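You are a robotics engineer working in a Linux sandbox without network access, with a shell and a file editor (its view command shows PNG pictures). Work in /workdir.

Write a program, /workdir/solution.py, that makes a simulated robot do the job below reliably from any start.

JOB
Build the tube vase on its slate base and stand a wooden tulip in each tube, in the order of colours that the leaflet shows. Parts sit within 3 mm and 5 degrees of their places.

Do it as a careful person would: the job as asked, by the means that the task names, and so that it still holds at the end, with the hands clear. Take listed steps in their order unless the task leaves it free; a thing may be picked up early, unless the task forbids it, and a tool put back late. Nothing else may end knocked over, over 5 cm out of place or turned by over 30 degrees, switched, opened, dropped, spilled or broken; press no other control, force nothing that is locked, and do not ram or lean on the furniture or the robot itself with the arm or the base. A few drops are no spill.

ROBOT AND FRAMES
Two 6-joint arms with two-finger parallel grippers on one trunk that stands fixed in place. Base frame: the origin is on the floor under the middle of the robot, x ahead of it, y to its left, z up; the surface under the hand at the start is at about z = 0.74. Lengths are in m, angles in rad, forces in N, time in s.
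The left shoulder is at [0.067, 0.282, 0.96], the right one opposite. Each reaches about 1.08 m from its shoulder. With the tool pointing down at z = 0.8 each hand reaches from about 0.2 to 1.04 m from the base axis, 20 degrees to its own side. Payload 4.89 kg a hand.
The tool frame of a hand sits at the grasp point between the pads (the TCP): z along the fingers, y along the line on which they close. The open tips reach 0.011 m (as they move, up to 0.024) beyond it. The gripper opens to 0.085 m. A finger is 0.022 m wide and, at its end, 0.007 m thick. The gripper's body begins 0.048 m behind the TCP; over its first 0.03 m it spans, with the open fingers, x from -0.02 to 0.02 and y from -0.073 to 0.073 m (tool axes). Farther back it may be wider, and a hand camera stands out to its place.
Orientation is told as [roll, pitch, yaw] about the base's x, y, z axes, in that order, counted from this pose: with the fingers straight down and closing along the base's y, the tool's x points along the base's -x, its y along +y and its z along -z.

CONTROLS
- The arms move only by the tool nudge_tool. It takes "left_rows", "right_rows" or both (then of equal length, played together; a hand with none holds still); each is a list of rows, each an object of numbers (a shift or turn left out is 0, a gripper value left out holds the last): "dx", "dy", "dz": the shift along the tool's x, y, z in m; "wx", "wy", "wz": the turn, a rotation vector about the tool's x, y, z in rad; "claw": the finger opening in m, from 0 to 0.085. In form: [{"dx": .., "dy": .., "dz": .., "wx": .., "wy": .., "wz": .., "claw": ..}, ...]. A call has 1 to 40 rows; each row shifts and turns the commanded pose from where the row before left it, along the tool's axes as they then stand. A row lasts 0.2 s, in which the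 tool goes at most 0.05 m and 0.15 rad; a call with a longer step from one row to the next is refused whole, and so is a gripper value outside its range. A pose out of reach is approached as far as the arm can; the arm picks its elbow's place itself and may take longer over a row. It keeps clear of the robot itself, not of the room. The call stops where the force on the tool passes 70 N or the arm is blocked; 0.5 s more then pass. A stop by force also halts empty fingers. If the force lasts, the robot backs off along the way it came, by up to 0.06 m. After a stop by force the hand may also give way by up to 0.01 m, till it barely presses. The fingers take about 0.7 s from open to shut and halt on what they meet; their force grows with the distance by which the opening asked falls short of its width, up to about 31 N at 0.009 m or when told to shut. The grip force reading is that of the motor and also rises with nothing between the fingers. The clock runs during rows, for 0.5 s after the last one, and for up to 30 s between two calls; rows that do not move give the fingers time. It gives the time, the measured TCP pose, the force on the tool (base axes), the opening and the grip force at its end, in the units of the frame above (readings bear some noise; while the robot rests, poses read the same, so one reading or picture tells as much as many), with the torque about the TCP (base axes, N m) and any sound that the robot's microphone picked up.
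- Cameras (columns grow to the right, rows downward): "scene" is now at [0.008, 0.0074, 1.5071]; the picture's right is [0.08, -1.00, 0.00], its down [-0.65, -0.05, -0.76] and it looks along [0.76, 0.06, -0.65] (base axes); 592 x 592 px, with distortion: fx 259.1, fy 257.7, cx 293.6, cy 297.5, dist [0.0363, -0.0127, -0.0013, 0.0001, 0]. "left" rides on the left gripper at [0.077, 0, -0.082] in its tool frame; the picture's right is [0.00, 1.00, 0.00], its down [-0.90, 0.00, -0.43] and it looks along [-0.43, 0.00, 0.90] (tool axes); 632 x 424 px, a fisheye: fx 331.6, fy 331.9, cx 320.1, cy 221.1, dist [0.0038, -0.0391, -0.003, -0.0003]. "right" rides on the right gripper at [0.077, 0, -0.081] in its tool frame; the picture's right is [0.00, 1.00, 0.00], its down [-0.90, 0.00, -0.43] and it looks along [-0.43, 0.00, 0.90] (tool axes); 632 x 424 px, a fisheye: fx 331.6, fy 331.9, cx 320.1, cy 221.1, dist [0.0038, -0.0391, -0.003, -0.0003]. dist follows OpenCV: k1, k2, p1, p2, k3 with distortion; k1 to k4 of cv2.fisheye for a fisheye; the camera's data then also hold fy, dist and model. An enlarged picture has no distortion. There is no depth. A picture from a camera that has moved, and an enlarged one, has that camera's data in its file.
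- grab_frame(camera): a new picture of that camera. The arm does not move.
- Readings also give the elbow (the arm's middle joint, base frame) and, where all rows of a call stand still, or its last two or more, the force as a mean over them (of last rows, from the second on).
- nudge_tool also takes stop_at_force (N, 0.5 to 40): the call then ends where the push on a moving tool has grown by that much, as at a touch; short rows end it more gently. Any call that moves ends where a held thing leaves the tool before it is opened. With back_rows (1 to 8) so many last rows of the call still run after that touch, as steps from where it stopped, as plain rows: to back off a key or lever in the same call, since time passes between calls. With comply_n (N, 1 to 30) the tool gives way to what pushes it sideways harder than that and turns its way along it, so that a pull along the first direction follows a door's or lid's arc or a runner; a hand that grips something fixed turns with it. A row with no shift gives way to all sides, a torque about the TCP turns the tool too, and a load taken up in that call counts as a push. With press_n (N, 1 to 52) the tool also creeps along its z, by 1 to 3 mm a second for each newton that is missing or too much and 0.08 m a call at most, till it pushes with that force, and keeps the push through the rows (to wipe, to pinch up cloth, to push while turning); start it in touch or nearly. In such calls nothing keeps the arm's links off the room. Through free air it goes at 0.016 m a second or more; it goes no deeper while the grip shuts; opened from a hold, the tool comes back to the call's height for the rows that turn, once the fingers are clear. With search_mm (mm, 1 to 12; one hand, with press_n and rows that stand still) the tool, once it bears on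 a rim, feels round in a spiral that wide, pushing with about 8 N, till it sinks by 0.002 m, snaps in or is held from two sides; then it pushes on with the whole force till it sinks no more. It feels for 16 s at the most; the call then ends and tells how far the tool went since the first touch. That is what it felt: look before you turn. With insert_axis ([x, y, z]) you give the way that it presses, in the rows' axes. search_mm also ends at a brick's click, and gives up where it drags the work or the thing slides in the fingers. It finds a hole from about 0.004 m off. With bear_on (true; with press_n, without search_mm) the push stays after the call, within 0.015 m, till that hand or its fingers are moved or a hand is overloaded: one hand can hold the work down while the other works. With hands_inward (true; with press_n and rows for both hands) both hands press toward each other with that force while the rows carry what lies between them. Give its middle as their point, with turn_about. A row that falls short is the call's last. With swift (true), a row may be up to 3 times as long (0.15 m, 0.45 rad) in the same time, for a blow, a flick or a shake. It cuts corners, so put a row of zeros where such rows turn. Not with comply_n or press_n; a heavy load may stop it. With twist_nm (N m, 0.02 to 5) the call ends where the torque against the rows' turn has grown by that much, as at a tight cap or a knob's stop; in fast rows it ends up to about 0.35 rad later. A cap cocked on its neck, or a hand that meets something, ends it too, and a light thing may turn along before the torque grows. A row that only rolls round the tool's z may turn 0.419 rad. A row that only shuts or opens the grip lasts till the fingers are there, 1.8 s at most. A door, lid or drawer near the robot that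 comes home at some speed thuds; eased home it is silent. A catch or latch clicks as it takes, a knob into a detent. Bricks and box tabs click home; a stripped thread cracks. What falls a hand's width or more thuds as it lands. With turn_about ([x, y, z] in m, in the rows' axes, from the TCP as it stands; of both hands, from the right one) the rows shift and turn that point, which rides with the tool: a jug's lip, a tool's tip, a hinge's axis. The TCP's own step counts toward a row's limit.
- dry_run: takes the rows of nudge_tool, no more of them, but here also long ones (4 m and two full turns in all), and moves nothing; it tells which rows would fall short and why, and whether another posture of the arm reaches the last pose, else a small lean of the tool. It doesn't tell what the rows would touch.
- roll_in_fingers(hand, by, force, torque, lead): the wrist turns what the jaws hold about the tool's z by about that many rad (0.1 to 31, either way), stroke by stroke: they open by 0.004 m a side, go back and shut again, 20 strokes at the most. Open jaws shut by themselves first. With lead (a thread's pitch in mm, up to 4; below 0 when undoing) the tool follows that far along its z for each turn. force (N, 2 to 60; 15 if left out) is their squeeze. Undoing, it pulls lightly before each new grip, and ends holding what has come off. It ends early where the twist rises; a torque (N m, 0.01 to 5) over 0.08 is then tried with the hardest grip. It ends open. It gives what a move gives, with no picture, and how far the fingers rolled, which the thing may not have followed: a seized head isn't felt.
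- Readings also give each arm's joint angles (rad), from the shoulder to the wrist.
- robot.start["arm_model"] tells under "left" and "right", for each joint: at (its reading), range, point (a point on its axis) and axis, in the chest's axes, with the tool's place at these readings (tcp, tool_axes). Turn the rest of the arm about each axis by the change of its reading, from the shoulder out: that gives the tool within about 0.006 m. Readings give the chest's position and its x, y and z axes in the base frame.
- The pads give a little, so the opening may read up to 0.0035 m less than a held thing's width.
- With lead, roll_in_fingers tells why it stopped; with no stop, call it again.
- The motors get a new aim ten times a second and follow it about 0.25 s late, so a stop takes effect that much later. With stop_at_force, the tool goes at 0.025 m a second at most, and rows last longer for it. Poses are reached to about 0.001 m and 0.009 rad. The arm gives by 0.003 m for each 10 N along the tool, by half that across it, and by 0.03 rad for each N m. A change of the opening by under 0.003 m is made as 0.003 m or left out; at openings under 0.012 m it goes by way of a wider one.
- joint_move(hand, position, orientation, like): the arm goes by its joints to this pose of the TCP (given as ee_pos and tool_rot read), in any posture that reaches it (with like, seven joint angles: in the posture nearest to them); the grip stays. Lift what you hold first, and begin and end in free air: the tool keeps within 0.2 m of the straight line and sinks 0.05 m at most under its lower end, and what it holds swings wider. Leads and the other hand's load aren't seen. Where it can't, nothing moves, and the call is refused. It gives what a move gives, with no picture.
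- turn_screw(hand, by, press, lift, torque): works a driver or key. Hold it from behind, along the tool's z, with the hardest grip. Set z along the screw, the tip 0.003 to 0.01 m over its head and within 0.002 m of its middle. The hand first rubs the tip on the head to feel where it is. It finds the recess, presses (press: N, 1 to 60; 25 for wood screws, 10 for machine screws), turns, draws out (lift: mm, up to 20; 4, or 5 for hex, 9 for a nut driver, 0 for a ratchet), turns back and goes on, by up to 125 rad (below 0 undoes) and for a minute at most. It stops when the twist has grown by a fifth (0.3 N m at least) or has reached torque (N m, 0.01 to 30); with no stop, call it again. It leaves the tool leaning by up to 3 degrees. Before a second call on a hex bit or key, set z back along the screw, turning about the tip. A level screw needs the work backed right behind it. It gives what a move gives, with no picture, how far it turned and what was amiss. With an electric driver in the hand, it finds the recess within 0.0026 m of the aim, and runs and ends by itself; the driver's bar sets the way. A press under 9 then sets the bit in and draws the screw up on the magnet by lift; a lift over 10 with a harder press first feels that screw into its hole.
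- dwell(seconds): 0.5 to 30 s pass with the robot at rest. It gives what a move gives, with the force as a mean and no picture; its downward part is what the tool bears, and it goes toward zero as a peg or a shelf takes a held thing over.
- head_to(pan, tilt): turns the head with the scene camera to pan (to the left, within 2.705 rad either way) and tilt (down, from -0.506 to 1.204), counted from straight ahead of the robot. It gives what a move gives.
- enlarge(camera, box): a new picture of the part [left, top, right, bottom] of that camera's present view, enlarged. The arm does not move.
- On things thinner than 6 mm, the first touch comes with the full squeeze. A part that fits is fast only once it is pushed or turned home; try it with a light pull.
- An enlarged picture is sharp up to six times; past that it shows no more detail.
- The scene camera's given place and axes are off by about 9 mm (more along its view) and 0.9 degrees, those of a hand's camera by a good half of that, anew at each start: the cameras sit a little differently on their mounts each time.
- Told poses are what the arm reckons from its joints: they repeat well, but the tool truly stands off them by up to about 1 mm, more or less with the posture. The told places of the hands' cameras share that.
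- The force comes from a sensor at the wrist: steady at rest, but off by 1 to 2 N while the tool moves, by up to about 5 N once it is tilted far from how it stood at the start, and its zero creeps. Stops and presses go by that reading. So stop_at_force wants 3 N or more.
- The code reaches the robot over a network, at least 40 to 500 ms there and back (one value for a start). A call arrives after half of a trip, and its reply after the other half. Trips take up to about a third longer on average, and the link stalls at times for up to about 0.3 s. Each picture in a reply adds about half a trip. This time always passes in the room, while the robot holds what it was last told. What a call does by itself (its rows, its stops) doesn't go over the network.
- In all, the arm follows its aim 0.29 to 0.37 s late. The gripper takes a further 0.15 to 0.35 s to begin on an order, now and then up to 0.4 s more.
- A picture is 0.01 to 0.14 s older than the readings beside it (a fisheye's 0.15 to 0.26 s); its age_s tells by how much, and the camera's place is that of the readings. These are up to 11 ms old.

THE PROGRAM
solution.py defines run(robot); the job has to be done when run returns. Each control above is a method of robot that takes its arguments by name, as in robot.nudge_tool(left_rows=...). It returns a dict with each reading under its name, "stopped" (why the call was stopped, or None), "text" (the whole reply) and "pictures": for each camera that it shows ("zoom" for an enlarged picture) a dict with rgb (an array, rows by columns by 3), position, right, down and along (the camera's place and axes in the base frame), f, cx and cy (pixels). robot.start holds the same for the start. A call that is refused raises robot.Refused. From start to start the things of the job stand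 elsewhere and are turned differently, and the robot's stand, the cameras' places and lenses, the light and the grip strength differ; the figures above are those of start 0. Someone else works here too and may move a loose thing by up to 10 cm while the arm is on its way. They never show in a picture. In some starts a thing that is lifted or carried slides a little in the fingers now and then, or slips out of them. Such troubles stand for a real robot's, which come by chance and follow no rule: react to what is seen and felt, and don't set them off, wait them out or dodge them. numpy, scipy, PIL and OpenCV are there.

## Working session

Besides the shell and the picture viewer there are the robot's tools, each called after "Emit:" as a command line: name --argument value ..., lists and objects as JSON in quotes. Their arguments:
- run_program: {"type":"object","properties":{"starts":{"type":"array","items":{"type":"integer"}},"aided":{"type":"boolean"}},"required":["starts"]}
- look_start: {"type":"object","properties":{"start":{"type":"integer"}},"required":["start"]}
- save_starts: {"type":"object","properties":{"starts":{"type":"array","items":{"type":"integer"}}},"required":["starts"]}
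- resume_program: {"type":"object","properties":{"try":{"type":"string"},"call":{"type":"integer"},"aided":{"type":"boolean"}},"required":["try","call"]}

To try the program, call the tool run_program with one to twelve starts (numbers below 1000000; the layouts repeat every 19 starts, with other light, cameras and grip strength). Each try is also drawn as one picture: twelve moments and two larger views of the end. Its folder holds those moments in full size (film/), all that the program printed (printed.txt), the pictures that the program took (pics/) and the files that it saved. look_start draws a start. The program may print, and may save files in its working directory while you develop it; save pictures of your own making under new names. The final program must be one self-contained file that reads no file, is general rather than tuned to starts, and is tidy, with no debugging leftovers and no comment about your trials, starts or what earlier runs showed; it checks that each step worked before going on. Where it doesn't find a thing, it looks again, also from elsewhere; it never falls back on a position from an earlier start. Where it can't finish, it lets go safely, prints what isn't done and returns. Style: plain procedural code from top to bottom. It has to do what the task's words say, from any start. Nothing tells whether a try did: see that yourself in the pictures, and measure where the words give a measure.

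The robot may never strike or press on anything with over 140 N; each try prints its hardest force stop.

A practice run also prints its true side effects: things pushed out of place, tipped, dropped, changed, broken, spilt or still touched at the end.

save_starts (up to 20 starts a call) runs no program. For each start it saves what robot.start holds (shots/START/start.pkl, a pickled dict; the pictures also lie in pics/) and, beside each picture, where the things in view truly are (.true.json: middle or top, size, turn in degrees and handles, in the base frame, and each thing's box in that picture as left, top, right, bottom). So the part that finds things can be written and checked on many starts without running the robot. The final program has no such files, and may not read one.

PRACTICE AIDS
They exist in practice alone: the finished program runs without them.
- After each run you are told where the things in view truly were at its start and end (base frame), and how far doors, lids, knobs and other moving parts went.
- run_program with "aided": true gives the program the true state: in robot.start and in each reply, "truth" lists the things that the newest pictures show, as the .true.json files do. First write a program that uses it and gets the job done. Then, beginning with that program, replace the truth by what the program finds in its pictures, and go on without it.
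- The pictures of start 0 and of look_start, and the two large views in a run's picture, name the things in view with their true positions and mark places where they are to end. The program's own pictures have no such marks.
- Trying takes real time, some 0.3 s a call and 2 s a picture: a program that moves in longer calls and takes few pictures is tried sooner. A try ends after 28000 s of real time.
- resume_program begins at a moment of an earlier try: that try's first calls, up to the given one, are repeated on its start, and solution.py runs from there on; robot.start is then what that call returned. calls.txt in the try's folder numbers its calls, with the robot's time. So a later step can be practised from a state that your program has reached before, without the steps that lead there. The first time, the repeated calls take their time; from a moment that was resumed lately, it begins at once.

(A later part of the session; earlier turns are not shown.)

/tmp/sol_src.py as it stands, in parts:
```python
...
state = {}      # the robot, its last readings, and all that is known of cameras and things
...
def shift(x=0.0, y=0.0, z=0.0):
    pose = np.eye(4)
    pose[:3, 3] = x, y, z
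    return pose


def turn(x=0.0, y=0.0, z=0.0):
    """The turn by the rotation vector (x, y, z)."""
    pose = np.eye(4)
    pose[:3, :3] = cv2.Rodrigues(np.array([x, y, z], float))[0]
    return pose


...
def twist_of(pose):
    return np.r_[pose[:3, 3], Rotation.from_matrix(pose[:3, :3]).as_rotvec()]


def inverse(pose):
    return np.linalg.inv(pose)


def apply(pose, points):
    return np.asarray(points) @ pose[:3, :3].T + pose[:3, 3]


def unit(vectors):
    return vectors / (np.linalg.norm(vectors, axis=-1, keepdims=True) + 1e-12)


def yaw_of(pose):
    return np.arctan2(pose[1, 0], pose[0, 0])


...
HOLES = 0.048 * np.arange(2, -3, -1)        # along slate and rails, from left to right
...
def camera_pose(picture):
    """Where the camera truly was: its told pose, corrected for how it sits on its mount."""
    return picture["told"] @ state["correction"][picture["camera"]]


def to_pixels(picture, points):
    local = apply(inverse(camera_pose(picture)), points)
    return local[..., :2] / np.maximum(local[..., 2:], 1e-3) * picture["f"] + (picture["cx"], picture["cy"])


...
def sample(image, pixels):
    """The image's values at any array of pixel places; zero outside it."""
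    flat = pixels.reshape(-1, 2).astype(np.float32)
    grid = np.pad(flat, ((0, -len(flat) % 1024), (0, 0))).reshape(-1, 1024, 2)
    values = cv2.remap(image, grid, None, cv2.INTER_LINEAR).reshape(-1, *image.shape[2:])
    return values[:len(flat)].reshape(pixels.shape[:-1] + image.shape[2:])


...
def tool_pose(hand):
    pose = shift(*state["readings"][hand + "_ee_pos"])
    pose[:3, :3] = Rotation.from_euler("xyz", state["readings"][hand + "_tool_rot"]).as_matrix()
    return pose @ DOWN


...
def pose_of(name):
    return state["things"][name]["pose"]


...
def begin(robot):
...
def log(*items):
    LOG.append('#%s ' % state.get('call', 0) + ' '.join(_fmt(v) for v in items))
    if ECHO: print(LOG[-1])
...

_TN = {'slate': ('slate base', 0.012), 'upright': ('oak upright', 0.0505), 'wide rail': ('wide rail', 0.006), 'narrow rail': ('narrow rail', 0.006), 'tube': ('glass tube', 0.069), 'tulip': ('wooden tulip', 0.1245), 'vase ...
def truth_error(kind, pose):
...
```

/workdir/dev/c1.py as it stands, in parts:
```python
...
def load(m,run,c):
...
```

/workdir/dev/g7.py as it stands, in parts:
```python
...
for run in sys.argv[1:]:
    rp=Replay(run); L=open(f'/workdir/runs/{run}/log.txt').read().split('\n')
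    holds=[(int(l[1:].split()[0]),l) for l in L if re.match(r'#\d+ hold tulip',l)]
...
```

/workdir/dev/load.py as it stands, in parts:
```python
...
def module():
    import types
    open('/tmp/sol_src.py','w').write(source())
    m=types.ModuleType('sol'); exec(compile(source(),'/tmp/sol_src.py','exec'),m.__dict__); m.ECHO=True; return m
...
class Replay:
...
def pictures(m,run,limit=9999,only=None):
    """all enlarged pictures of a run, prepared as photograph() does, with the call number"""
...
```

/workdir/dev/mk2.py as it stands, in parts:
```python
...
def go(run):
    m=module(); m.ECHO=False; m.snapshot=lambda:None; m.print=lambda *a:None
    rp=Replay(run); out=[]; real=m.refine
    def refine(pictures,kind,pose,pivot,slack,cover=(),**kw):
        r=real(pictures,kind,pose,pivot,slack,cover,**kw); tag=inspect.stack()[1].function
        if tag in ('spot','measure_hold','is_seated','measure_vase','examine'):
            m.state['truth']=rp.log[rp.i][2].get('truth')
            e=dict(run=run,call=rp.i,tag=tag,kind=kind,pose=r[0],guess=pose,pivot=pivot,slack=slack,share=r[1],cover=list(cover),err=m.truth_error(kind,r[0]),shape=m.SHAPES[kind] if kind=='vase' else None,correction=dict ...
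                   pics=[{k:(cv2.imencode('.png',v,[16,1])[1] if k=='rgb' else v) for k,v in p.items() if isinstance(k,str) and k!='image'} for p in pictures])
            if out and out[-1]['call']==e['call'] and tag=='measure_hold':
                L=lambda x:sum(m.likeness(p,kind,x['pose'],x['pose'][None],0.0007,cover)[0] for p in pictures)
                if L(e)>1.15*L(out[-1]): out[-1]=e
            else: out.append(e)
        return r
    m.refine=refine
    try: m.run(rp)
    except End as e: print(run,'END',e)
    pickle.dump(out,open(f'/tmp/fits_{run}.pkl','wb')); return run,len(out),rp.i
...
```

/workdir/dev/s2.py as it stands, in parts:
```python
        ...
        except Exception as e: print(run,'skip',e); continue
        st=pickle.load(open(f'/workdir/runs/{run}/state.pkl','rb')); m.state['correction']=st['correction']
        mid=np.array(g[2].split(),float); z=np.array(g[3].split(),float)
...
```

View /workdir/v/a.png

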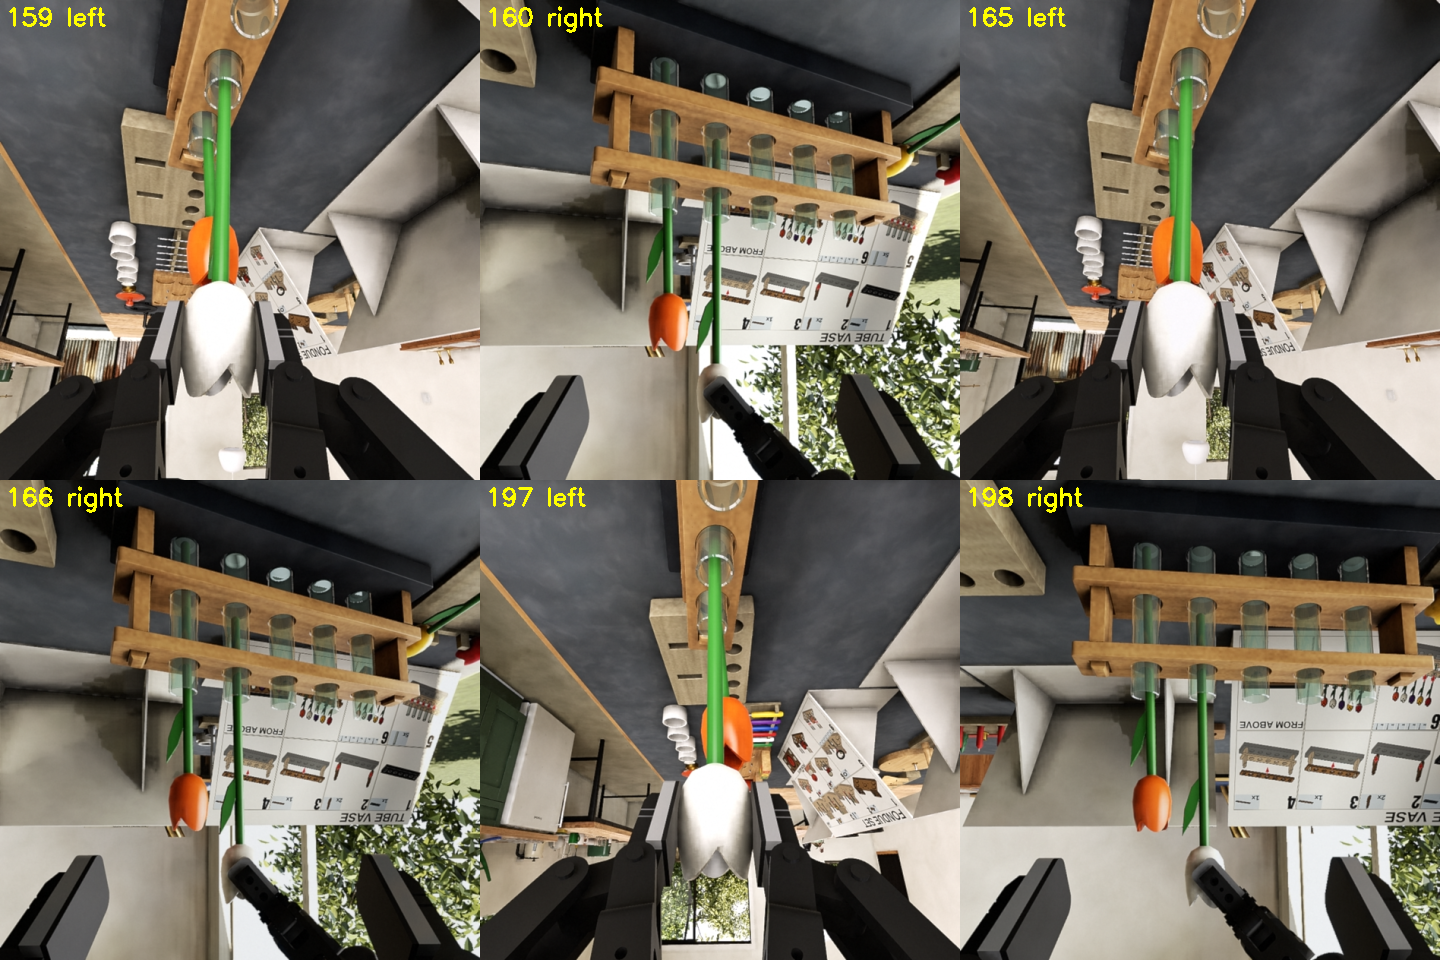

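```bash
cd /workdir/dev; cat > u1.py <<'E'
import re,pickle
from load import *
run='041_start143'; m=module(); m.ECHO=False
pairs=[(54,55),(60,61),(85,86),(91,92),(159,160),(165,166),(191,192),(197,198)]
ps={p['call']:p for p in pictures(m,run,999,sum(pairs,()))}
st=pickle.load(open(f'/workdir/runs/{run}/state.pkl','rb')); m.state.update(st)
slate=m.pose_of('slate'); print(slate[:3,3],m.yaw_of(slate),m.state['table'],{k:np.round(m.twist_of(v)*1000,1) for k,v in st['correction'].items()})
H={int(g[1]):g for g in (re.match(r'#(\d+) hang .*\[\[(.*?)\] \[(.*?)\]\]',l) for l in open(f'/workdir/runs/{run}/log.txt')) if g}
rows=[]
for a,b in pairs:
    seat=slate@m.shift(0,m.HOLES[4 if a<120 else 3],0.021)
    z=np.array(H[b][2].split(),float)/1000; o=np.array(H[b][3].split(),float)/1000
    pose=seat@m.shift(*o)@m.turn(-z[1],z[0],0)
    T=[t for t in ps[b]['truth'] if t['name']=='wooden tulip']; t=min(T,key=lambda t:np.linalg.norm(t['centre']-m.apply(pose,(0,0,.1245))))
    print(b,t['centre'],t['tilt'],t['yaw'],t['foot_top_z'],'est',np.round(m.apply(pose,(0,0,.1245)),4),np.round(pose[:3,2]*1000,1))
    for n in (a,b):
        p=ps[n]; eye=m.camera_pose(p)[:3,3]
        h=np.arange(-0.005,0.26,0.0005); axis=pose[:3,3]+h[:,None]*pose[:3,2]
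        side=m.unit(np.cross(pose[:3,2],axis[0]-eye)); s=np.arange(-0.02,0.0201,0.0002)
        im=m.sample(p['rgb'],m.to_pixels(p,axis[:,None]+s[None,:,None]*side))[::-1,:,::-1].copy()
        im=cv2.resize(im,None,fx=1,fy=1.5)
        for k in (100-17.5,100+17.5): im[::6,int(round(k))]=(255,0,255)
        cv2.putText(im,str(n),(4,20),0,0.6,(0,0,255),2); rows.append(im)
cv2.imwrite('/workdir/v/a.png',np.vstack([np.hstack(rows[:8]),np.hstack(rows[8:])]))
E
OMP_NUM_THREADS=1 timeout 500 python u1.py
```

```text
Traceback (most recent call last):
  File "/workdir/dev/u1.py", line 5, in <module>
    ps={p['call']:p for p in pictures(m,run,999,sum(pairs,()))}
                             ~~~~~~~~^^^^^^^^^^^^^^^^^^^^^^^^^
  File "/workdir/dev/load.py", line 31, in pictures
    rp=Replay(run); m.begin(rp); out=[]
                    ~~~~~~~^^^^
  File "/tmp/sol_src.py", line 812, in begin
    state["mount"] = {hand: inverse(tool_pose(hand)) @ told_pose(start["pictures"][hand]) for hand in HANDS}
                                                                 ~~~~~~~~~~~~~~~~~^^^^^^
KeyError: 'left'
```

View /workdir/v/a.png

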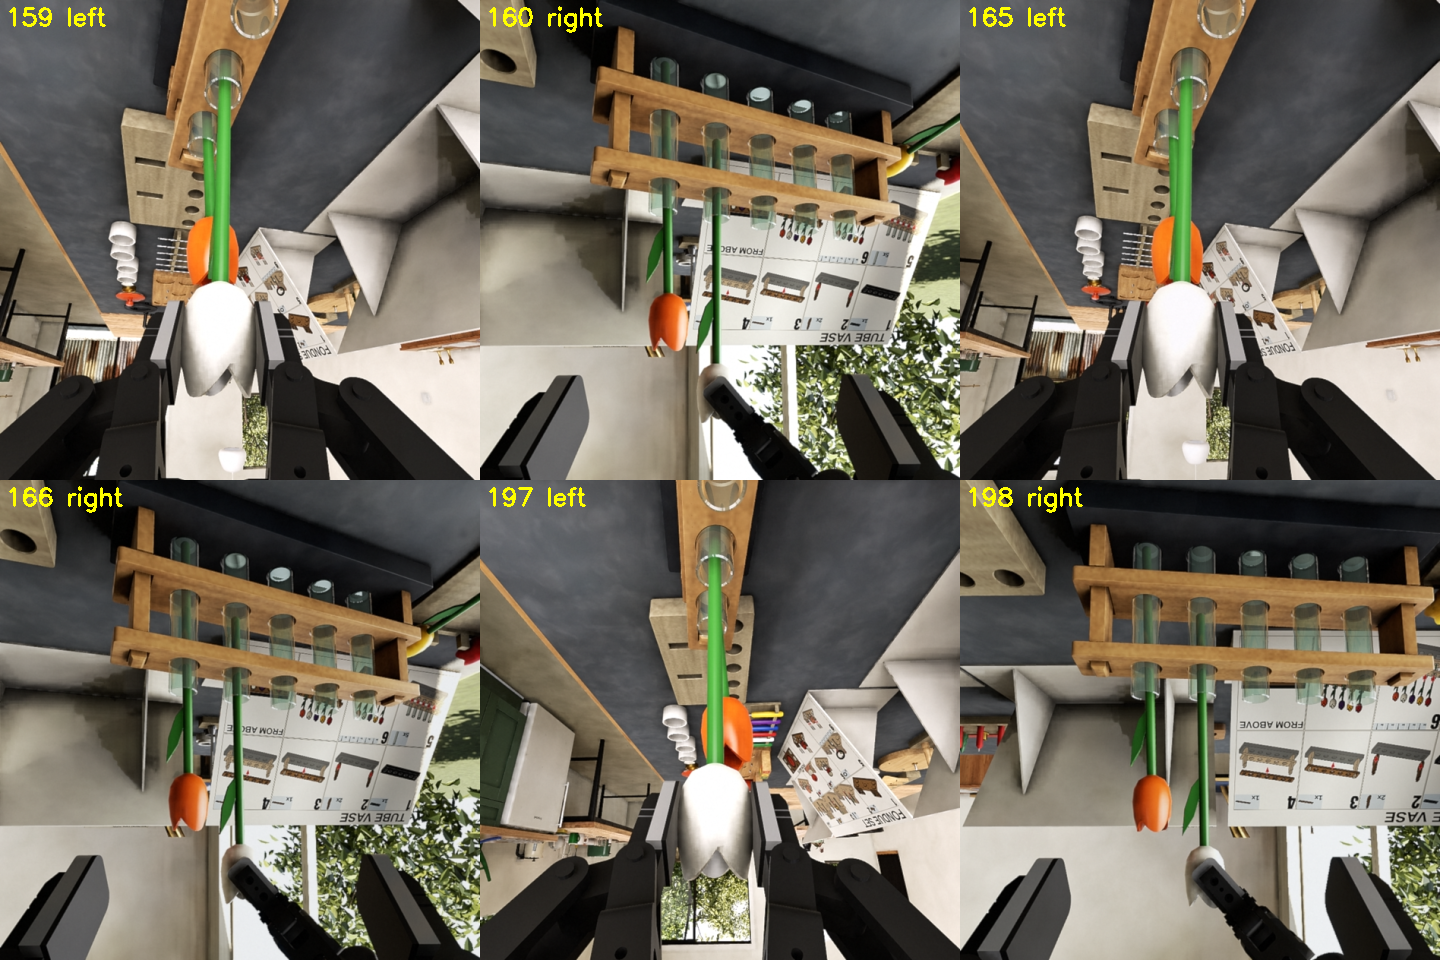

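```bash
cd /workdir/dev; python - <<'E'
s=open('load.py').read()
s=s.replace("rp=Replay(run); m.begin(rp); out=[]","""rp=Replay(run); out=[]
    try: m.begin(rp)
    except KeyError: m.begin(Replay('040_start'+run.split('start')[1]))""")
open('load.py','w').write(s)
E
OMP_NUM_THREADS=1 timeout 500 python u1.py
```

```text
[0.79247772 0.01382418 0.74050547] -0.09681197424867095 0.7401483553394292 {'scene': array([ -9.5,   2.9, -13.5,  15.5,  18.8,   5.5]), 'left': array([ 2.9, -4.3, -8.1,  1.3,  0.1, -5.1]), 'right': array([ 2.9, -0.8, -7. ,  9.2, -5.1,  8. ])}
55 [0.788, -0.087, 0.944] 0 -83.0 [0.819, 1.069] est [ 0.7897 -0.085   0.9458] [-1.700e+01 -4.000e-01  9.999e+02]
61 [0.781, -0.085, 0.945] 1 -83.0 [0.82, 1.069] est [ 0.7829 -0.0826  0.9462] [   2.3    1.  1000. ]
86 [0.785, -0.086, 0.944] 2 -82.0 [0.819, 1.069] est [ 0.787  -0.0842  0.9463] [ 11.1  -9.4 999.9]
92 [0.783, -0.085, 0.944] 1 -82.0 [0.819, 1.069] est [ 0.7843 -0.0823  0.9457] [  -5.1    4.2 1000. ]
160 [0.79, -0.037, 0.945] 1 -95.0 [0.82, 1.069] est [ 0.7909 -0.0352  0.9458] [-14.  -18.9 999.7]
166 [0.787, -0.036, 0.945] 1 -96.0 [0.82, 1.07] est [ 0.7884 -0.0345  0.9465] [5.000e-01 1.080e+01 9.999e+02]
192 [0.785, -0.037, 0.944] 1 -96.0 [0.819, 1.069] est [ 0.7863 -0.0344  0.9455] [ 19.9 -28.5 999.4]
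198 [0.788, -0.036, 0.945] 1 -96.0 [0.82, 1.07] est [ 0.789  -0.0334  0.9461] [  -7.4    0.  1000. ]
```

View /workdir/v/a.png

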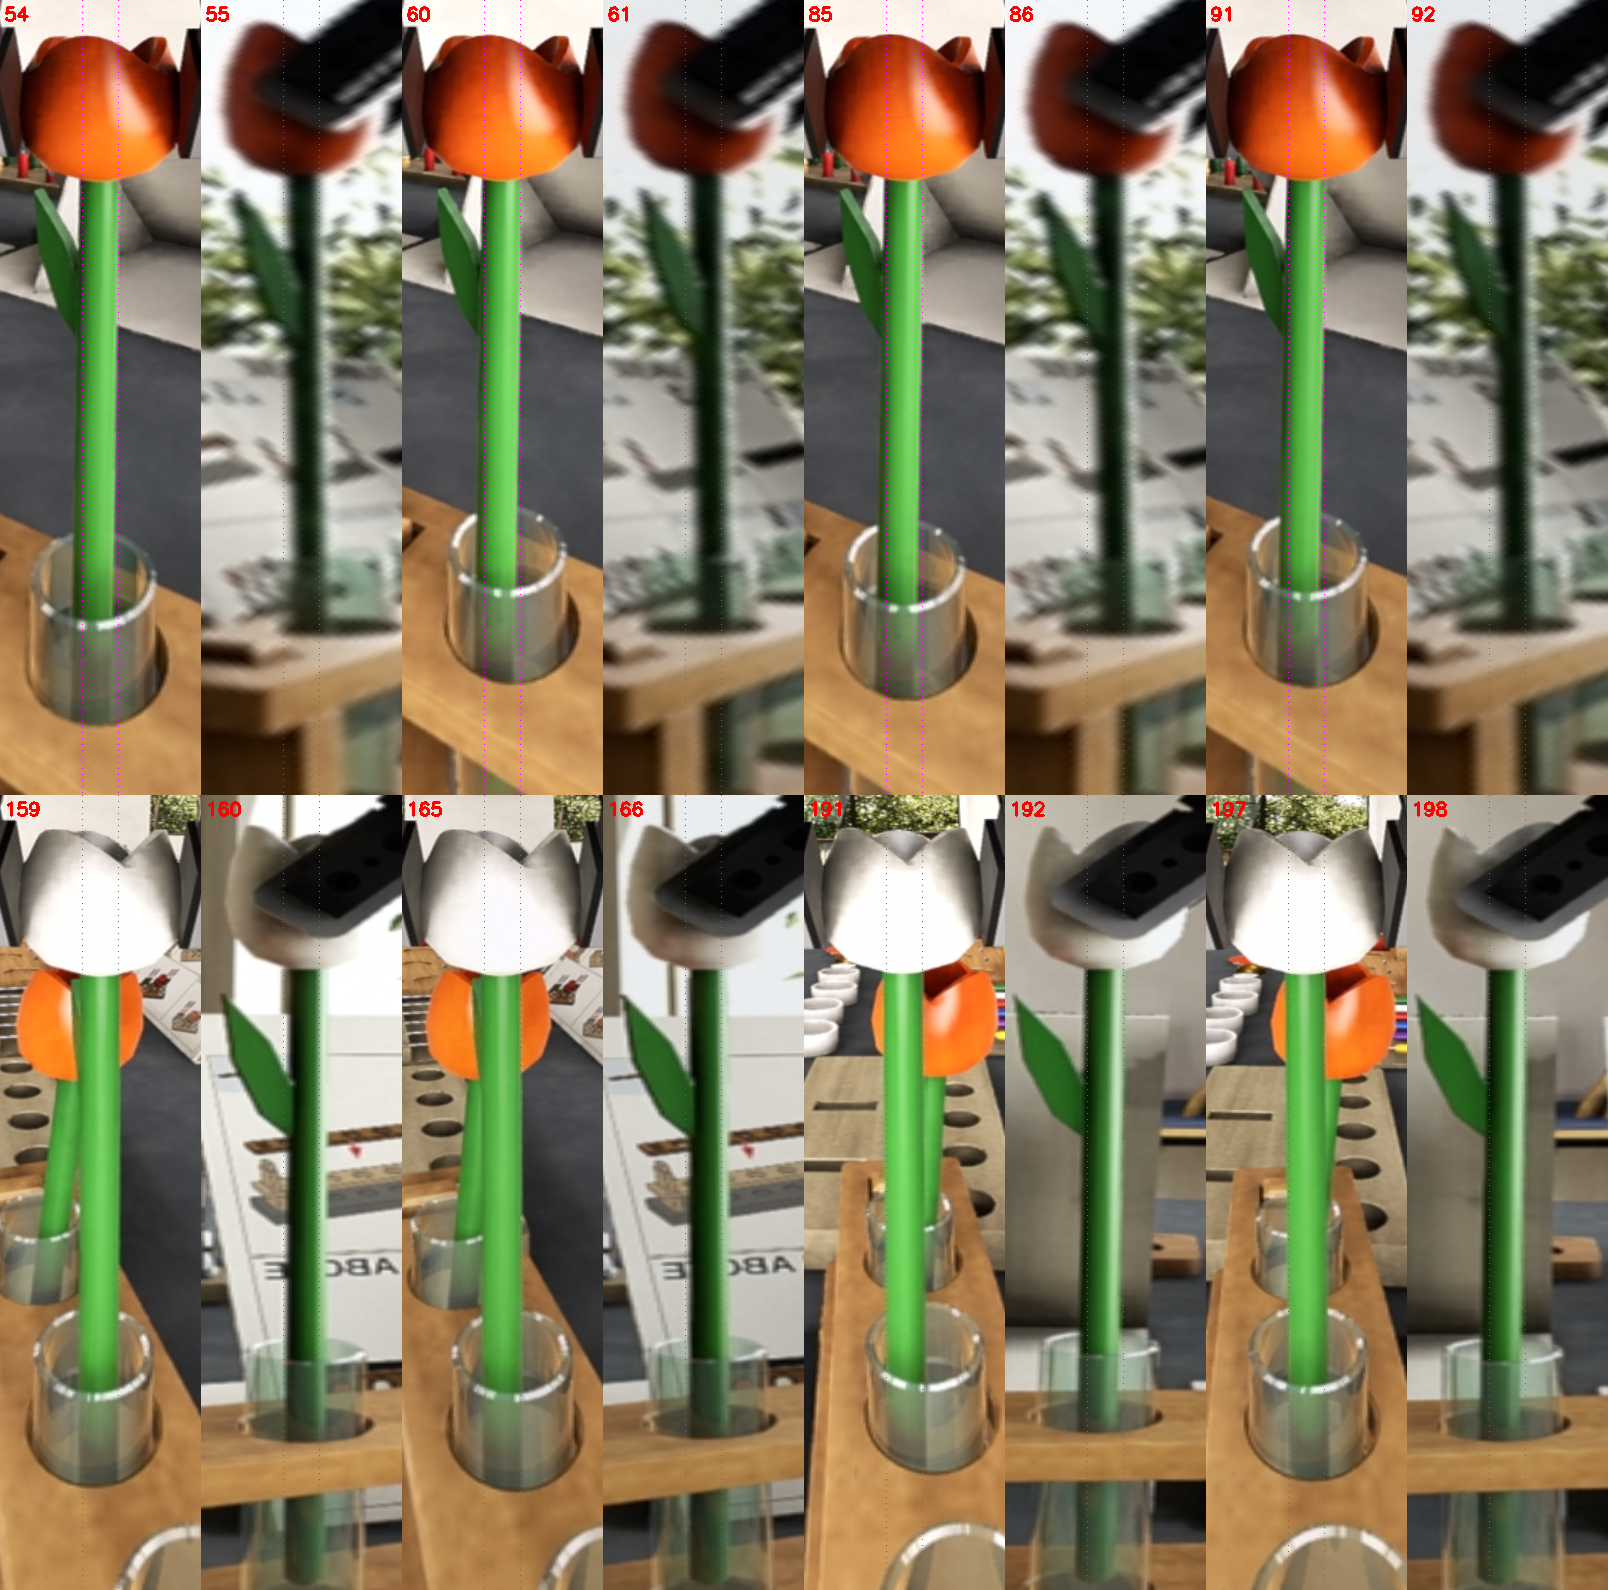

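```bash
cd /workdir/dev; cat > u2.py <<'E'
import re,pickle
from load import *
run='041_start143'; m=module(); m.ECHO=False
pairs=[(54,55),(60,61),(85,86),(91,92),(159,160),(165,166),(191,192),(197,198)]
ps={p['call']:p for p in pictures(m,run,999,sum(pairs,()))}
st=pickle.load(open(f'/workdir/runs/{run}/state.pkl','rb')); m.state.update(st)
slate=m.pose_of('slate')
H={int(g[1]):g for g in (re.match(r'#(\d+) hang .*\[\[(.*?)\] \[(.*?)\]\]',l) for l in open(f'/workdir/runs/{run}/log.txt')) if g}
def plane(p,pose,lo,hi):
    eye=m.camera_pose(p)[:3,3]; h=np.arange(lo,hi,0.001); axis=pose[:3,3]+h[:,None]*pose[:3,2]
    side=m.unit(np.cross(pose[:3,2],axis[0]-eye)); s=np.arange(-120,121)*0.0001
    im=np.sqrt(m.sample(p['image'],m.to_pixels(p,axis[:,None]+s[None,:,None]*side))+6)
    g=np.linalg.norm(cv2.Sobel(cv2.GaussianBlur(im,(0,0),1.5,sigmaY=1),cv2.CV_32F,1,0),axis=2)
    g=g/(g+np.percentile(g,90))
    t=(h-h.mean())/(hi-lo); best=(-1,)
    for d in np.arange(-60,61,1.0):
        prof=m.sample(g,np.dstack([np.arange(241)[None]+d*t[:,None],np.tile(np.arange(len(h))[:,None],(1,241))])).mean(axis=0)
        for r in range(34,44):
            sc=np.minimum(prof[:-2*r],prof[2*r:])+prof[:-2*r]+prof[2*r:]; k=sc.argmax()
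            best=max(best,(sc[k],d,k+r-120,r))
    sc,d,o,r=best
    a=pose[:3,3]+lo*pose[:3,2]+side*(o-d/2)*1e-4; b=pose[:3,3]+hi*pose[:3,2]+side*(o+d/2)*1e-4
    return m.unit(np.cross(a-eye,b-eye)),eye,(round(float(sc),2),round(d*1e-4/(hi-lo)*1000,1),o/10,r/10)
for a,b in pairs:
    seat=slate@m.shift(0,m.HOLES[4 if a<120 else 3],0.021)
    z=np.array(H[b][2].split(),float)/1000; o=np.array(H[b][3].split(),float)/1000
    pose=seat@m.shift(*o)@m.turn(-z[1],z[0],0)
    T=[t for t in ps[b]['truth'] if t['name']=='wooden tulip']; t=min(T,key=lambda t:np.linalg.norm(t['centre']-m.apply(pose,(0,0,.1245))))
    for lo,hi in ((0.085,0.196),(0.085,0.14),(0.14,0.196)):
        P=[plane(ps[n],pose,lo,hi) for n in (a,b)]
        ax=m.unit(np.cross(P[0][0],P[1][0])); ax*=np.sign(ax[2])
        print(b,t['tilt'],'lean',np.round(ax[:2]*1000,1),'%.2f deg'%np.degrees(np.hypot(*ax[:2])),[p[2] for p in P])
rec=pickle.load(open(f'/workdir/runs/{run}/rec.pkl','rb'))
for n in list(range(160,176))+list(range(192,208)):
    name,kw,r=rec[n]
    if name=='nudge_tool':
        rows=kw.get('left_rows') or []
        tot=np.sum([[x.get(k,0) for k in ("dx","dy","dz","wx","wy","wz")] for x in rows],axis=0) if rows else 0
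        m.state['readings']=r; now=m.tool_pose('left')
        print(n,len(rows),'cmd',np.round(tot*1000,1),'did',np.round(m.twist_of(m.inverse(prev)@now)*1000,1),np.round(r['left_wrist_force'],1))
    if 'left_ee_pos' in r: m.state['readings']=r; prev=m.tool_pose('left')
E
OMP_NUM_THREADS=1 timeout 500 python u2.py
```

```text
55 0 lean [-2.3  2.4] 0.19 deg [(1.65, np.float64(10.8), np.float64(-0.6), 4.0), (1.24, np.float64(-9.9), np.float64(0.7), 3.4)]
55 0 lean [ 1.9 -2.7] 0.19 deg [(1.9, np.float64(9.1), np.float64(-0.9), 4.0), (1.39, np.float64(-16.4), np.float64(0.7), 3.4)]
55 0 lean [-32.9  11. ] 1.99 deg [(1.53, np.float64(0.0), np.float64(-0.2), 3.6), (1.13, np.float64(19.6), np.float64(0.0), 3.4)]
61 1 lean [15.9  1.3] 0.91 deg [(1.71, np.float64(8.1), np.float64(-0.6), 4.0), (1.2, np.float64(-10.8), np.float64(0.8), 3.4)]
61 1 lean [22.4 -2.1] 1.29 deg [(1.88, np.float64(9.1), np.float64(-0.8), 4.0), (1.37, np.float64(-18.2), np.float64(1.2), 3.4)]
61 1 lean [-24.8  18.4] 1.77 deg [(1.62, np.float64(-1.8), np.float64(-0.1), 3.7), (1.11, np.float64(32.1), np.float64(0.3), 3.4)]
86 2 lean [26.9 -6.2] 1.58 deg [(1.68, np.float64(11.7), np.float64(-0.5), 3.9), (1.22, np.float64(-10.8), np.float64(1.0), 3.4)]
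86 2 lean [ 31.  -10.1] 1.87 deg [(1.83, np.float64(10.9), np.float64(-0.8), 4.0), (1.37, np.float64(-16.4), np.float64(1.1), 3.4)]
86 2 lean [-1.3  3.9] 0.23 deg [(1.56, np.float64(3.6), np.float64(-0.1), 3.7), (1.1, np.float64(17.9), np.float64(0.5), 3.4)]
92 1 lean [11.9  7.7] 0.81 deg [(1.67, np.float64(12.6), np.float64(-0.5), 4.0), (1.2, np.float64(-11.7), np.float64(0.9), 3.4)]
92 1 lean [15.1  1.1] 0.87 deg [(1.89, np.float64(9.1), np.float64(-0.9), 4.0), (1.36, np.float64(-18.2), np.float64(1.2), 3.4)]
92 1 lean [-29.8  21.9] 2.12 deg [(1.52, np.float64(0.0), np.float64(0.0), 3.6), (1.11, np.float64(30.4), np.float64(0.3), 3.4)]
160 1 lean [-28.4 -20.4] 2.00 deg [(1.42, np.float64(-14.4), np.float64(-0.4), 4.3), (1.42, np.float64(2.7), np.float64(0.2), 3.4)]
160 1 lean [ -6.  -12.8] 0.81 deg [(1.65, np.float64(9.1), np.float64(-0.1), 4.0), (1.57, np.float64(3.6), np.float64(0.0), 3.4)]
160 1 lean [-34.3 -36.1] 2.85 deg [(1.45, np.float64(-23.2), np.float64(-0.7), 4.3), (1.26, np.float64(-10.7), np.float64(0.6), 3.4)]
166 1 lean [-14.3   1.6] 0.82 deg [(1.32, np.float64(-16.2), np.float64(-0.4), 4.3), (1.42, np.float64(-4.5), np.float64(0.3), 3.4)]
166 1 lean [20.2 -2.3] 1.16 deg [(1.38, np.float64(16.4), np.float64(0.1), 3.7), (1.54, np.float64(-18.2), np.float64(0.2), 3.4)]
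166 1 lean [-31.1   4.9] 1.80 deg [(1.46, np.float64(-32.1), np.float64(-0.6), 4.3), (1.29, np.float64(3.6), np.float64(0.3), 3.4)]
192 1 lean [ 15.7 -21.3] 1.51 deg [(1.53, np.float64(-4.5), np.float64(0.0), 3.9), (1.49, np.float64(7.2), np.float64(-0.6), 3.8)]
192 1 lean [ 20.1 -21.3] 1.68 deg [(1.51, np.float64(0.0), np.float64(0.1), 3.8), (1.59, np.float64(7.3), np.float64(-0.9), 3.8)]
192 1 lean [ 14.5 -28.5] 1.83 deg [(1.6, np.float64(-5.4), np.float64(-0.2), 3.9), (1.41, np.float64(0.0), np.float64(-0.4), 3.8)]
198 1 lean [-13.3   7.3] 0.87 deg [(1.49, np.float64(-6.3), np.float64(0.0), 3.8), (1.52, np.float64(7.2), np.float64(-0.6), 3.8)]
198 1 lean [7.4 9.1] 0.67 deg [(1.52, np.float64(14.5), np.float64(0.4), 4.2), (1.63, np.float64(9.1), np.float64(-0.8), 3.8)]
198 1 lean [-7.4  0. ] 0.42 deg [(1.54, np.float64(0.0), np.float64(-0.2), 3.9), (1.45, np.float64(0.0), np.float64(-0.3), 3.7)]Traceback (most recent call last):
  File "/workdir/dev/u2.py", line 40, in <module>
    print(n,len(rows),'cmd',np.round(tot*1000,1),'did',np.round(m.twist_of(m.inverse(prev)@now)*1000,1),np.round(r['left_wrist_force'],1))
                                                                                     ^^^^
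NameError: name 'prev' is not defined. Did you mean: 'prep'?
```

```bash
cd /workdir/dev; cat > u3.py <<'E'
import pickle,sys
from load import *
m=module(); rec=pickle.load(open(f'/workdir/runs/{sys.argv[1]}/rec.pkl','rb')); prev=None; np.set_printoptions(suppress=True,linewidth=200)
for n in range(int(sys.argv[2]),int(sys.argv[3])):
    name,kw,r=rec[n]
    if name=='nudge_tool' and prev is not None and kw.get('left_rows'):
        rows=kw['left_rows']
        tot=np.sum([[x.get(k,0) for k in ("dx","dy","dz","wx","wy","wz")] for x in rows],axis=0)
        m.state['readings']=r; now=m.tool_pose('left')
        print(n,len(rows),'cmd',np.round(tot*1000,1),'did',np.round(m.twist_of(m.inverse(prev)@now)*1000,1),np.round(r['left_wrist_force'],1),r['left_finger_gap'])
    if 'left_ee_pos' in r: m.state['readings']=r; prev=m.tool_pose('left')
E
python u3.py 041_start143 52 72; python u3.py 041_start143 157 177;  python u3.py 041_start143 189 209; grep -h " gap " ../runs/040*/log.txt | awk '{print $3}' | sort | uniq -c | head -8; python - <<'E'
import pickle
rec=pickle.load(open('/workdir/runs/041_start143/rec.pkl','rb'))
print(rec[175][2]['text']); print(rec[175][2]['left_tool_rot'], rec[175][2].keys())
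E
```

```text
56 2 cmd [ 4.4  0.3 -3.7 11.7 13.8 -9.9] did [ 3.9 -0.3 -3.4  9.  17.9 -8.7] [ 0.6 -0.4 -0.3] 0.0327
57 2 cmd [ 0.1  0.4 -0.4 -4.8 -3.6 -2.2] did [ 0.4  0.8 -0.5 -3.8 -2.1 -4.6] [ 0.  -0.4 -0.4] 0.0327
58 2 cmd [-0.3 -0.4  0.1 -1.  -1.5  2.5] did [ 0.2  0.1  0.2 -5.7 -6.   1.7] [ 0.1 -0.2 -0.4] 0.0327
59 2 cmd [-0.5 -0.5 -0.1  4.7  4.4  0.8] did [-1.5 -0.8 -0.4  9.8  6.1  4.5] [ 0.6 -0.7 -0.9] 0.0327
62 2 cmd [-0.6  0.4 -0.3 -0.4  0.8  0.3] did [-0.  -0.1  0.   0.   0.   0. ] [ 0.4 -0.4 -0.7] 0.0327
63 2 cmd [ 0.4  0.7 -0.  -5.5 -0.8 -3.5] did [ 0.2  1.3  0.2 -4.7 -0.2 -7. ] [ 0.4 -0.4 -0.5] 0.0327
64 2 cmd [ 0.2 -0.6 -0.2 -0.8 -0.7  3.5] did [ 0.6 -0.7 -0.3  0.  -0.   0. ] [ 0.2 -0.6 -0.6] 0.0327
65 2 cmd [-0.4  0.1  0.1 -0.8 -0.7  3.5] did [-1.   0.7 -0.4  0.6 -6.8  9.4] [ 0.  -0.3 -0.4] 0.0327
66 4 cmd [32.9  0.8 40.3 -0.  -0.  -0. ] did [33.1  0.3 40.2 -0.   0.  -0. ] [ 0.3 -0.3  0. ] 0.0327
67 2 cmd [ 0.6 -0.3  0.4 -1.4  6.1 -5.9] did [ 0.6 -0.6  1.5  0.   7.8 -8.7] [ 0.4 -0.2 -0.5] 0.0327
68 2 cmd [-0.   0.4 -1.1 -1.4 -1.7  2.7] did [-0.1  0.5 -1.9 -8.5  4.1  3. ] [ 0.  -0.2 -0.5] 0.0327
69 2 cmd [ 0.  -0.2  0.8  7.1 -5.8 -0.3] did [-0.   0.1  0.1  5.9 -3.1 -3.8] [-0.1 -0.2 -0.3] 0.0327
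70 8 cmd [ 3.8  0.1  4.6 -0.  -0.  -0. ] did [ 3.2 -0.5  5.7 -0.  -2.   0. ] [ 0.1 -0.1  0. ] 0.0327
71 3 cmd [0. 0. 0. 0. 0. 0.] did [ 0.1 -0.1  0.   5.7  2.1  6.9] [ 0.2  0.  -0.1] 0.044
161 2 cmd [  2.   -0.3  -2.4  10.8 -15.3  -9. ] did [  2.   -0.2  -3.    8.8 -16.   -8.3] [ 0.1 -1.1 -0.4] 0.0327
162 2 cmd [ 0.6 -0.3  0.7  7.9  1.1 -0.5] did [ 0.8 -0.   1.  14.   4.  -0.1] [ 0.2 -0.9 -0.8] 0.0327
163 2 cmd [-0.1 -0.3 -0.4 -6.1 -2.9 -0.5] did [ 0.3 -1.1 -0.1 -6.2 -0.1 -6.1] [ 0.2 -1.1 -0.8] 0.0327
164 2 cmd [-0.4  0.8 -0.3  0.1 -2.7  5.6] did [-0.6  1.2 -0.4  1.2 -8.8 10.7] [-0.2 -0.9 -0.6] 0.0327
167 2 cmd [-0.4 -0.2  0.5 -3.8  4.6  3.1] did [-1.  -0.8  0.5 -8.7  7.1  6. ] [ 0.2 -0.8 -0.3] 0.0327
168 2 cmd [ 0.8  0.1  0.2  4.   3.7 -7.9] did [  1.6   0.6   0.3   2.2   1.9 -11.4] [ 0.2 -0.8 -0.5] 0.0327
169 2 cmd [-0.8 -0.5 -0.2  1.8  1.8  3.4] did [-1.4 -0.2 -0.1  5.2  0.1  6.1] [ 0.1 -1.1 -0.2] 0.0327
170 2 cmd [ 0.6 -0.3 -0.1 -3.4  1.7 -2.6] did [ 0.5 -0.7 -0.7 -5.2 -0.1 -6.1] [ 0.  -1.  -0.5] 0.0327
171 4 cmd [33.7  0.5 39.2 -0.   0.  -0. ] did [34.1  0.6 39.5  0.   0.   0. ] [-0.1 -0.7 -0.2] 0.0327
172 2 cmd [-0.2  0.4  0.3  1.8  1.8  3.4] did [0.1 1.2 0.3 3.2 0.1 6.1] [ 0.  -0.9 -0.2] 0.0327
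173 2 cmd [-0.3 -0.8  0.  -1.4  1.7 -2.6] did [-0.6 -1.9 -0.5 -4.6  6.9 -5.4] [ 0.  -0.7 -0.5] 0.0327
174 2 cmd [ 0.3  1.1  0.5  3.1 -5.3  2.8] did [ 0.7  1.6  1.1  8.6 -8.9  5.4] [ 0.  -1.3 -0.3] 0.0327
175 7 cmd [ 3.9  0.1  4.5  0.  -0.  -0. ] did [ 3.4 -0.1  4.2  0.  -0.  -0. ] [-0.2 -1.1  0.1] 0.0327
176 3 cmd [0. 0. 0. 0. 0. 0.] did [ 0.  0. -0.  0. -0. -0.] [-0.2 -1.1  0.1] 0.044
193 2 cmd [  3.   -0.5  -3.1 -15.7 -31.1  13.3] did [  3.1  -0.7  -2.8 -13.2 -28.2  13.2] [-0.2 -1.1 -0.5] 0.0327
194 2 cmd [-0.6  0.1  0.3  0.5  0.2  2.5] did [-1.   0.1  0.7 -1.  -0.   0. ] [-0.3 -0.8 -0.7] 0.0327
195 2 cmd [ 0.4 -0.  -0.4  1.5  0.2  2.5] did [ 0.8 -0.  -0.8  1.   0.  -0. ] [-0.2 -0.8 -0.4] 0.0327
196 2 cmd [-0.4  0.   0.4  0.5  0.2  2.5] did [-0.   0.   0.1  0.3 -0.4 12.7] [-0.1 -1.1 -0.1] 0.0327
199 2 cmd [ 0.  -0.3  0.2  0.8 -0.4 -0.7] did [-0.6 -0.2  0.8 -0.  -0.   0. ] [-0.2 -1.  -0.4] 0.0327
200 2 cmd [  0.2  -0.1  -0.3   1.    0.1 -10.8] did [  0.8   0.1  -0.6  -0.4  -0.6 -12.7] [-0.6 -1.3 -0.5] 0.0327
201 2 cmd [-0.6 -0.2  0.3  1.3  0.8  1.8] did [-0.7  0.2  0.7  0.   0.   0. ] [-0.6 -1.4 -0.5] 0.0327
202 2 cmd [ 0.1 -0.4 -0.5  1.3  0.8  1.8] did [-0.6 -1.4 -0.7  0.   0.   0. ] [-0.3 -1.3 -0.4] 0.0327
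203 4 cmd [34.8 -1.  38.7 -0.  -0.  -0. ] did [35.3 -0.8 38.5  0.   0.   0. ] [-0.5 -1.1  0. ] 0.0327
204 2 cmd [0.2 0.8 0.5 1.3 0.8 1.8] did [ 0.3  1.  -0.2  4.3  0.8  6. ] [-0.5 -1.4  0. ] 0.0327
205 2 cmd [-0.  -0.2  0.7 -3.  -0.1 -4.1] did [-0.2  0.2  1.8 -3.3  0.1 -6. ] [-0.5 -1.2 -0.2] 0.0327
206 2 cmd [ 0.1 -0.4 -1.1  0.3 -0.2  1.8] did [ 0.1 -1.  -1.6 -0.  -0.   0. ] [-0.2 -1.1 -0.5] 0.0327
207 8 cmd [ 4.  -0.1  4.5 -0.  -0.  -0. ] did [ 3.7 -0.3  4.5 -0.  -0.   0. ] [-0.3 -1.5 -0.1] 0.0327
208 3 cmd [0. 0. 0. 0. 0. 0.] did [ 0.   0.9 -0.3 -0.  -0.   0. ] [-0.3 -1.3  0.1] 0.044
      9 0.0075
     19 0.0076
      8 0.0077
      1 0.0079
      6 0.008
      5 0.0081
      3 0.0082
      1 0.0084
time_s: 977.7
left_ee_pos: [0.7857, -0.0245, 0.997]
left_tool_rot: [-0.016, -0.714, -1.342]
left_wrist_force: [-0.2, -1.1, 0.1]
left_moment: [0.13, 0.03, 0.07]
left_finger_gap: 0.0327
left_grip_force: 25.0
left_joint angles: [0.216, 0.71, 0.0, 1.213, 2.264, 0.93, -1.019]
left_elbow: [0.3292, 0.3539, 1.2821]
right_ee_pos: [0.6015, -0.0939, 1.0301]
right_tool_rot: [0.005, -0.996, 0.296]
right_wrist_force: [2.8, 3.4, 1.0]
right_moment: [-0.35, 0.29, -0.37]
right_finger_gap: 0.0853
right_grip_force: 0.0
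right_joint angles: [0.342, 0.246, 0.0, 2.175, 3.417, 1.604, 0.024]
right_elbow: [0.155, -0.3789, 1.3718]
left joints allow a turn about the tool's z of: [1.92, -4.014]
chest position: [0.0001, 0.0001, 0.9599]
chest axes: [[1.0, 0.0, 0.0], [0.0, 1.0, 0.0], [0.0, 0.0, 1.0]]
head pan, tilt: [0.002, 0.649]
[-0.016, -0.714, -1.342] dict_keys(['stopped', 'text', 'time_s', 'left_ee_pos', 'left_tool_rot', 'left_wrist_force', 'left_moment', 'left_finger_gap', 'left_grip_force', 'left_joint angles', 'left_elbow', 'right_ee_pos', 'right_tool_rot', 'right_wrist_force', 'right_moment', 'right_finger_gap', 'right_grip_force', 'right_joint angles', 'right_elbow', "left joints allow a turn about the tool's z of", 'chest position', 'chest axes', 'head pan, tilt', 'truth', 'pictures'])
```

```bash
cd /workdir/dev; python - <<'E'
s=open('u2.py').read()
a=s.index('def plane'); b=s.index('for a,b in pairs')
s=s[:a]+'''GAM=float(sys.argv[1])
def plane(p,pose,lo,hi):
    eye=m.camera_pose(p)[:3,3]; h=np.arange(lo,hi,0.001); axis=pose[:3,3]+h[:,None]*pose[:3,2]
    side=m.unit(np.cross(pose[:3,2],axis[0]-eye)); s=np.arange(-90,91)*0.0001
    im=(m.sample(p['image'],m.to_pixels(p,axis[:,None]+s[None,:,None]*side))/255)**GAM
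    g=np.linalg.norm(cv2.Sobel(cv2.GaussianBlur(im,(0,0),2,sigmaY=1.5),cv2.CV_32F,1,0),axis=2)
    g=cv2.GaussianBlur((g==cv2.dilate(g,np.ones((1,9))))*g/(g+np.median(g)*2),(0,0),2.5,sigmaY=0.1)
    t=(h-h.mean())/(hi-lo); best=(-1,)
    for d in np.arange(-40,41,1.0):
        prof=m.sample(g,np.dstack([np.arange(181)[None]+d*t[:,None],np.tile(np.arange(len(h))[:,None],(1,181))])).mean(axis=0)
        for r in range(35,42):
            sc=prof[:-2*r]+prof[2*r:]; k=sc.argmax()
            best=max(best,(sc[k],d,k+r-90,r))
    sc,d,o,r=best
    a=pose[:3,3]+lo*pose[:3,2]+side*(o-d/2)*1e-4; b=pose[:3,3]+hi*pose[:3,2]+side*(o+d/2)*1e-4
    return m.unit(np.cross(a-eye,b-eye)),eye,'%.3f %5.1f %4.1f %.1f'%(sc,d*1e-4/(hi-lo)*1000,o/10,r/10)
'''+s[b:s.index('rec=pickle')]
s=s.replace('((0.085,0.196),(0.085,0.14),(0.14,0.196))','((0.085,0.196),(0.085,0.145))').replace('import re,pickle','import re,pickle,sys')
open('u2.py','w').write(s)
E
for g in 1 2.2; do OMP_NUM_THREADS=1 timeout 500 python u2.py $g; echo; done
```

```text
55 0 lean [-1.2 -0.6] 0.08 deg ['0.169   9.0 -0.7 4.0', '0.078 -12.6 -0.2 3.5']
55 0 lean [ 4.4 -5.5] 0.40 deg ['0.226   8.3 -0.9 4.0', '0.086 -20.0  0.2 3.5']
61 1 lean [19.6 -1.3] 1.12 deg ['0.175   8.1 -0.6 4.0', '0.084 -15.3 -0.4 4.0']
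61 1 lean [24.5 -2.5] 1.41 deg ['0.215  10.0 -0.8 4.0', '0.100 -20.0  0.3 3.7']
86 2 lean [28.1 -9.3] 1.69 deg ['0.168   9.9 -0.7 4.0', '0.081 -13.5 -0.5 4.1']
86 2 lean [29.2 -7.9] 1.73 deg ['0.228  11.7 -0.9 4.0', '0.090 -13.3 -5.3 3.5']
92 1 lean [12.3  5.2] 0.77 deg ['0.173  10.8 -0.6 4.0', '0.086 -13.5  0.1 3.5']
92 1 lean [14.4  2.7] 0.84 deg ['0.220  10.0 -0.9 4.0', '0.100 -16.7  0.4 3.5']
160 1 lean [-14.6 -16.3] 1.25 deg ['0.141   0.0 -0.1 3.9', '0.128   2.7 -0.4 3.8']
160 1 lean [-10.3 -12.6] 0.93 deg ['0.171   5.0 -0.1 3.9', '0.133   5.0  1.3 4.0']
166 1 lean [-2.4  7.1] 0.43 deg ['0.130  -3.6 -0.2 4.0', '0.127  -2.7 -0.9 4.1']
166 1 lean [-2.   6.5] 0.39 deg ['0.130  -3.3 -0.1 4.0', '0.141  -3.3  1.2 4.0']
192 1 lean [ 15.8 -18.6] 1.40 deg ['0.167  -4.5  0.0 3.9', '0.180   9.9 -0.7 3.9']
192 1 lean [ 15.3 -18.5] 1.37 deg ['0.160  -5.0  0.1 3.9', '0.195  10.0 -1.0 3.9']
198 1 lean [-12.4   9.1] 0.88 deg ['0.165  -5.4  0.0 3.9', '0.184   9.0 -0.7 3.9']
198 1 lean [-13.6   8.4] 0.92 deg ['0.153  -6.7  0.1 3.9', '0.197   8.3 -0.9 3.9']

55 0 lean [-2.7  0.4] 0.16 deg ['0.175   9.0 -0.8 4.0', '0.123 -10.8  0.4 3.6']
55 0 lean [ 3.3 -6.8] 0.44 deg ['0.207   6.7 -1.1 4.0', '0.158 -20.0  0.7 3.7']
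61 1 lean [17.1  1.5] 0.99 deg ['0.177   9.0 -0.7 4.0', '0.132 -11.7  0.7 3.5']
61 1 lean [21.7 -0.5] 1.25 deg ['0.195  10.0 -1.0 4.1', '0.168 -16.7  1.0 3.6']
86 2 lean [29.3 -9. ] 1.76 deg ['0.174  10.8 -0.8 4.0', '0.123 -14.4  0.6 3.6']
86 2 lean [ 34.7 -13.9] 2.14 deg ['0.200  10.0 -1.0 4.0', '0.159 -21.7  1.0 3.6']
92 1 lean [11.6  5.7] 0.74 deg ['0.172  10.8 -0.7 4.0', '0.119 -12.6  0.6 3.6']
92 1 lean [19.5  1.2] 1.12 deg ['0.191  11.7 -1.0 4.0', '0.161 -21.7  0.9 3.7']
160 1 lean [ -9.6 -13.9] 0.97 deg ['0.143   5.4  0.2 3.6', '0.195   3.6  0.2 3.5']
160 1 lean [-14.7 -15.7] 1.23 deg ['0.151   0.0 -0.1 3.8', '0.224   3.3  0.1 3.5']
166 1 lean [-0.5  6.7] 0.39 deg ['0.150  -1.8  0.3 3.5', '0.179  -3.6  0.2 3.5']
166 1 lean [1.9 4.2] 0.26 deg ['0.146   0.0  0.3 3.5', '0.189  -6.7  0.3 3.5']
192 1 lean [ 13.9 -19.4] 1.37 deg ['0.157  -6.3  0.0 4.0', '0.210   9.0 -1.0 4.0']
192 1 lean [ 13.6 -18.4] 1.31 deg ['0.138  -6.7  0.1 3.9', '0.223  10.0 -1.2 4.0']
198 1 lean [-12.4   8.2] 0.85 deg ['0.163  -5.4 -0.1 4.0', '0.217   8.1 -0.9 3.9']
198 1 lean [-15.3   8.4] 1.00 deg ['0.143  -8.3  0.0 3.9', '0.219   8.3 -1.1 4.0']
```

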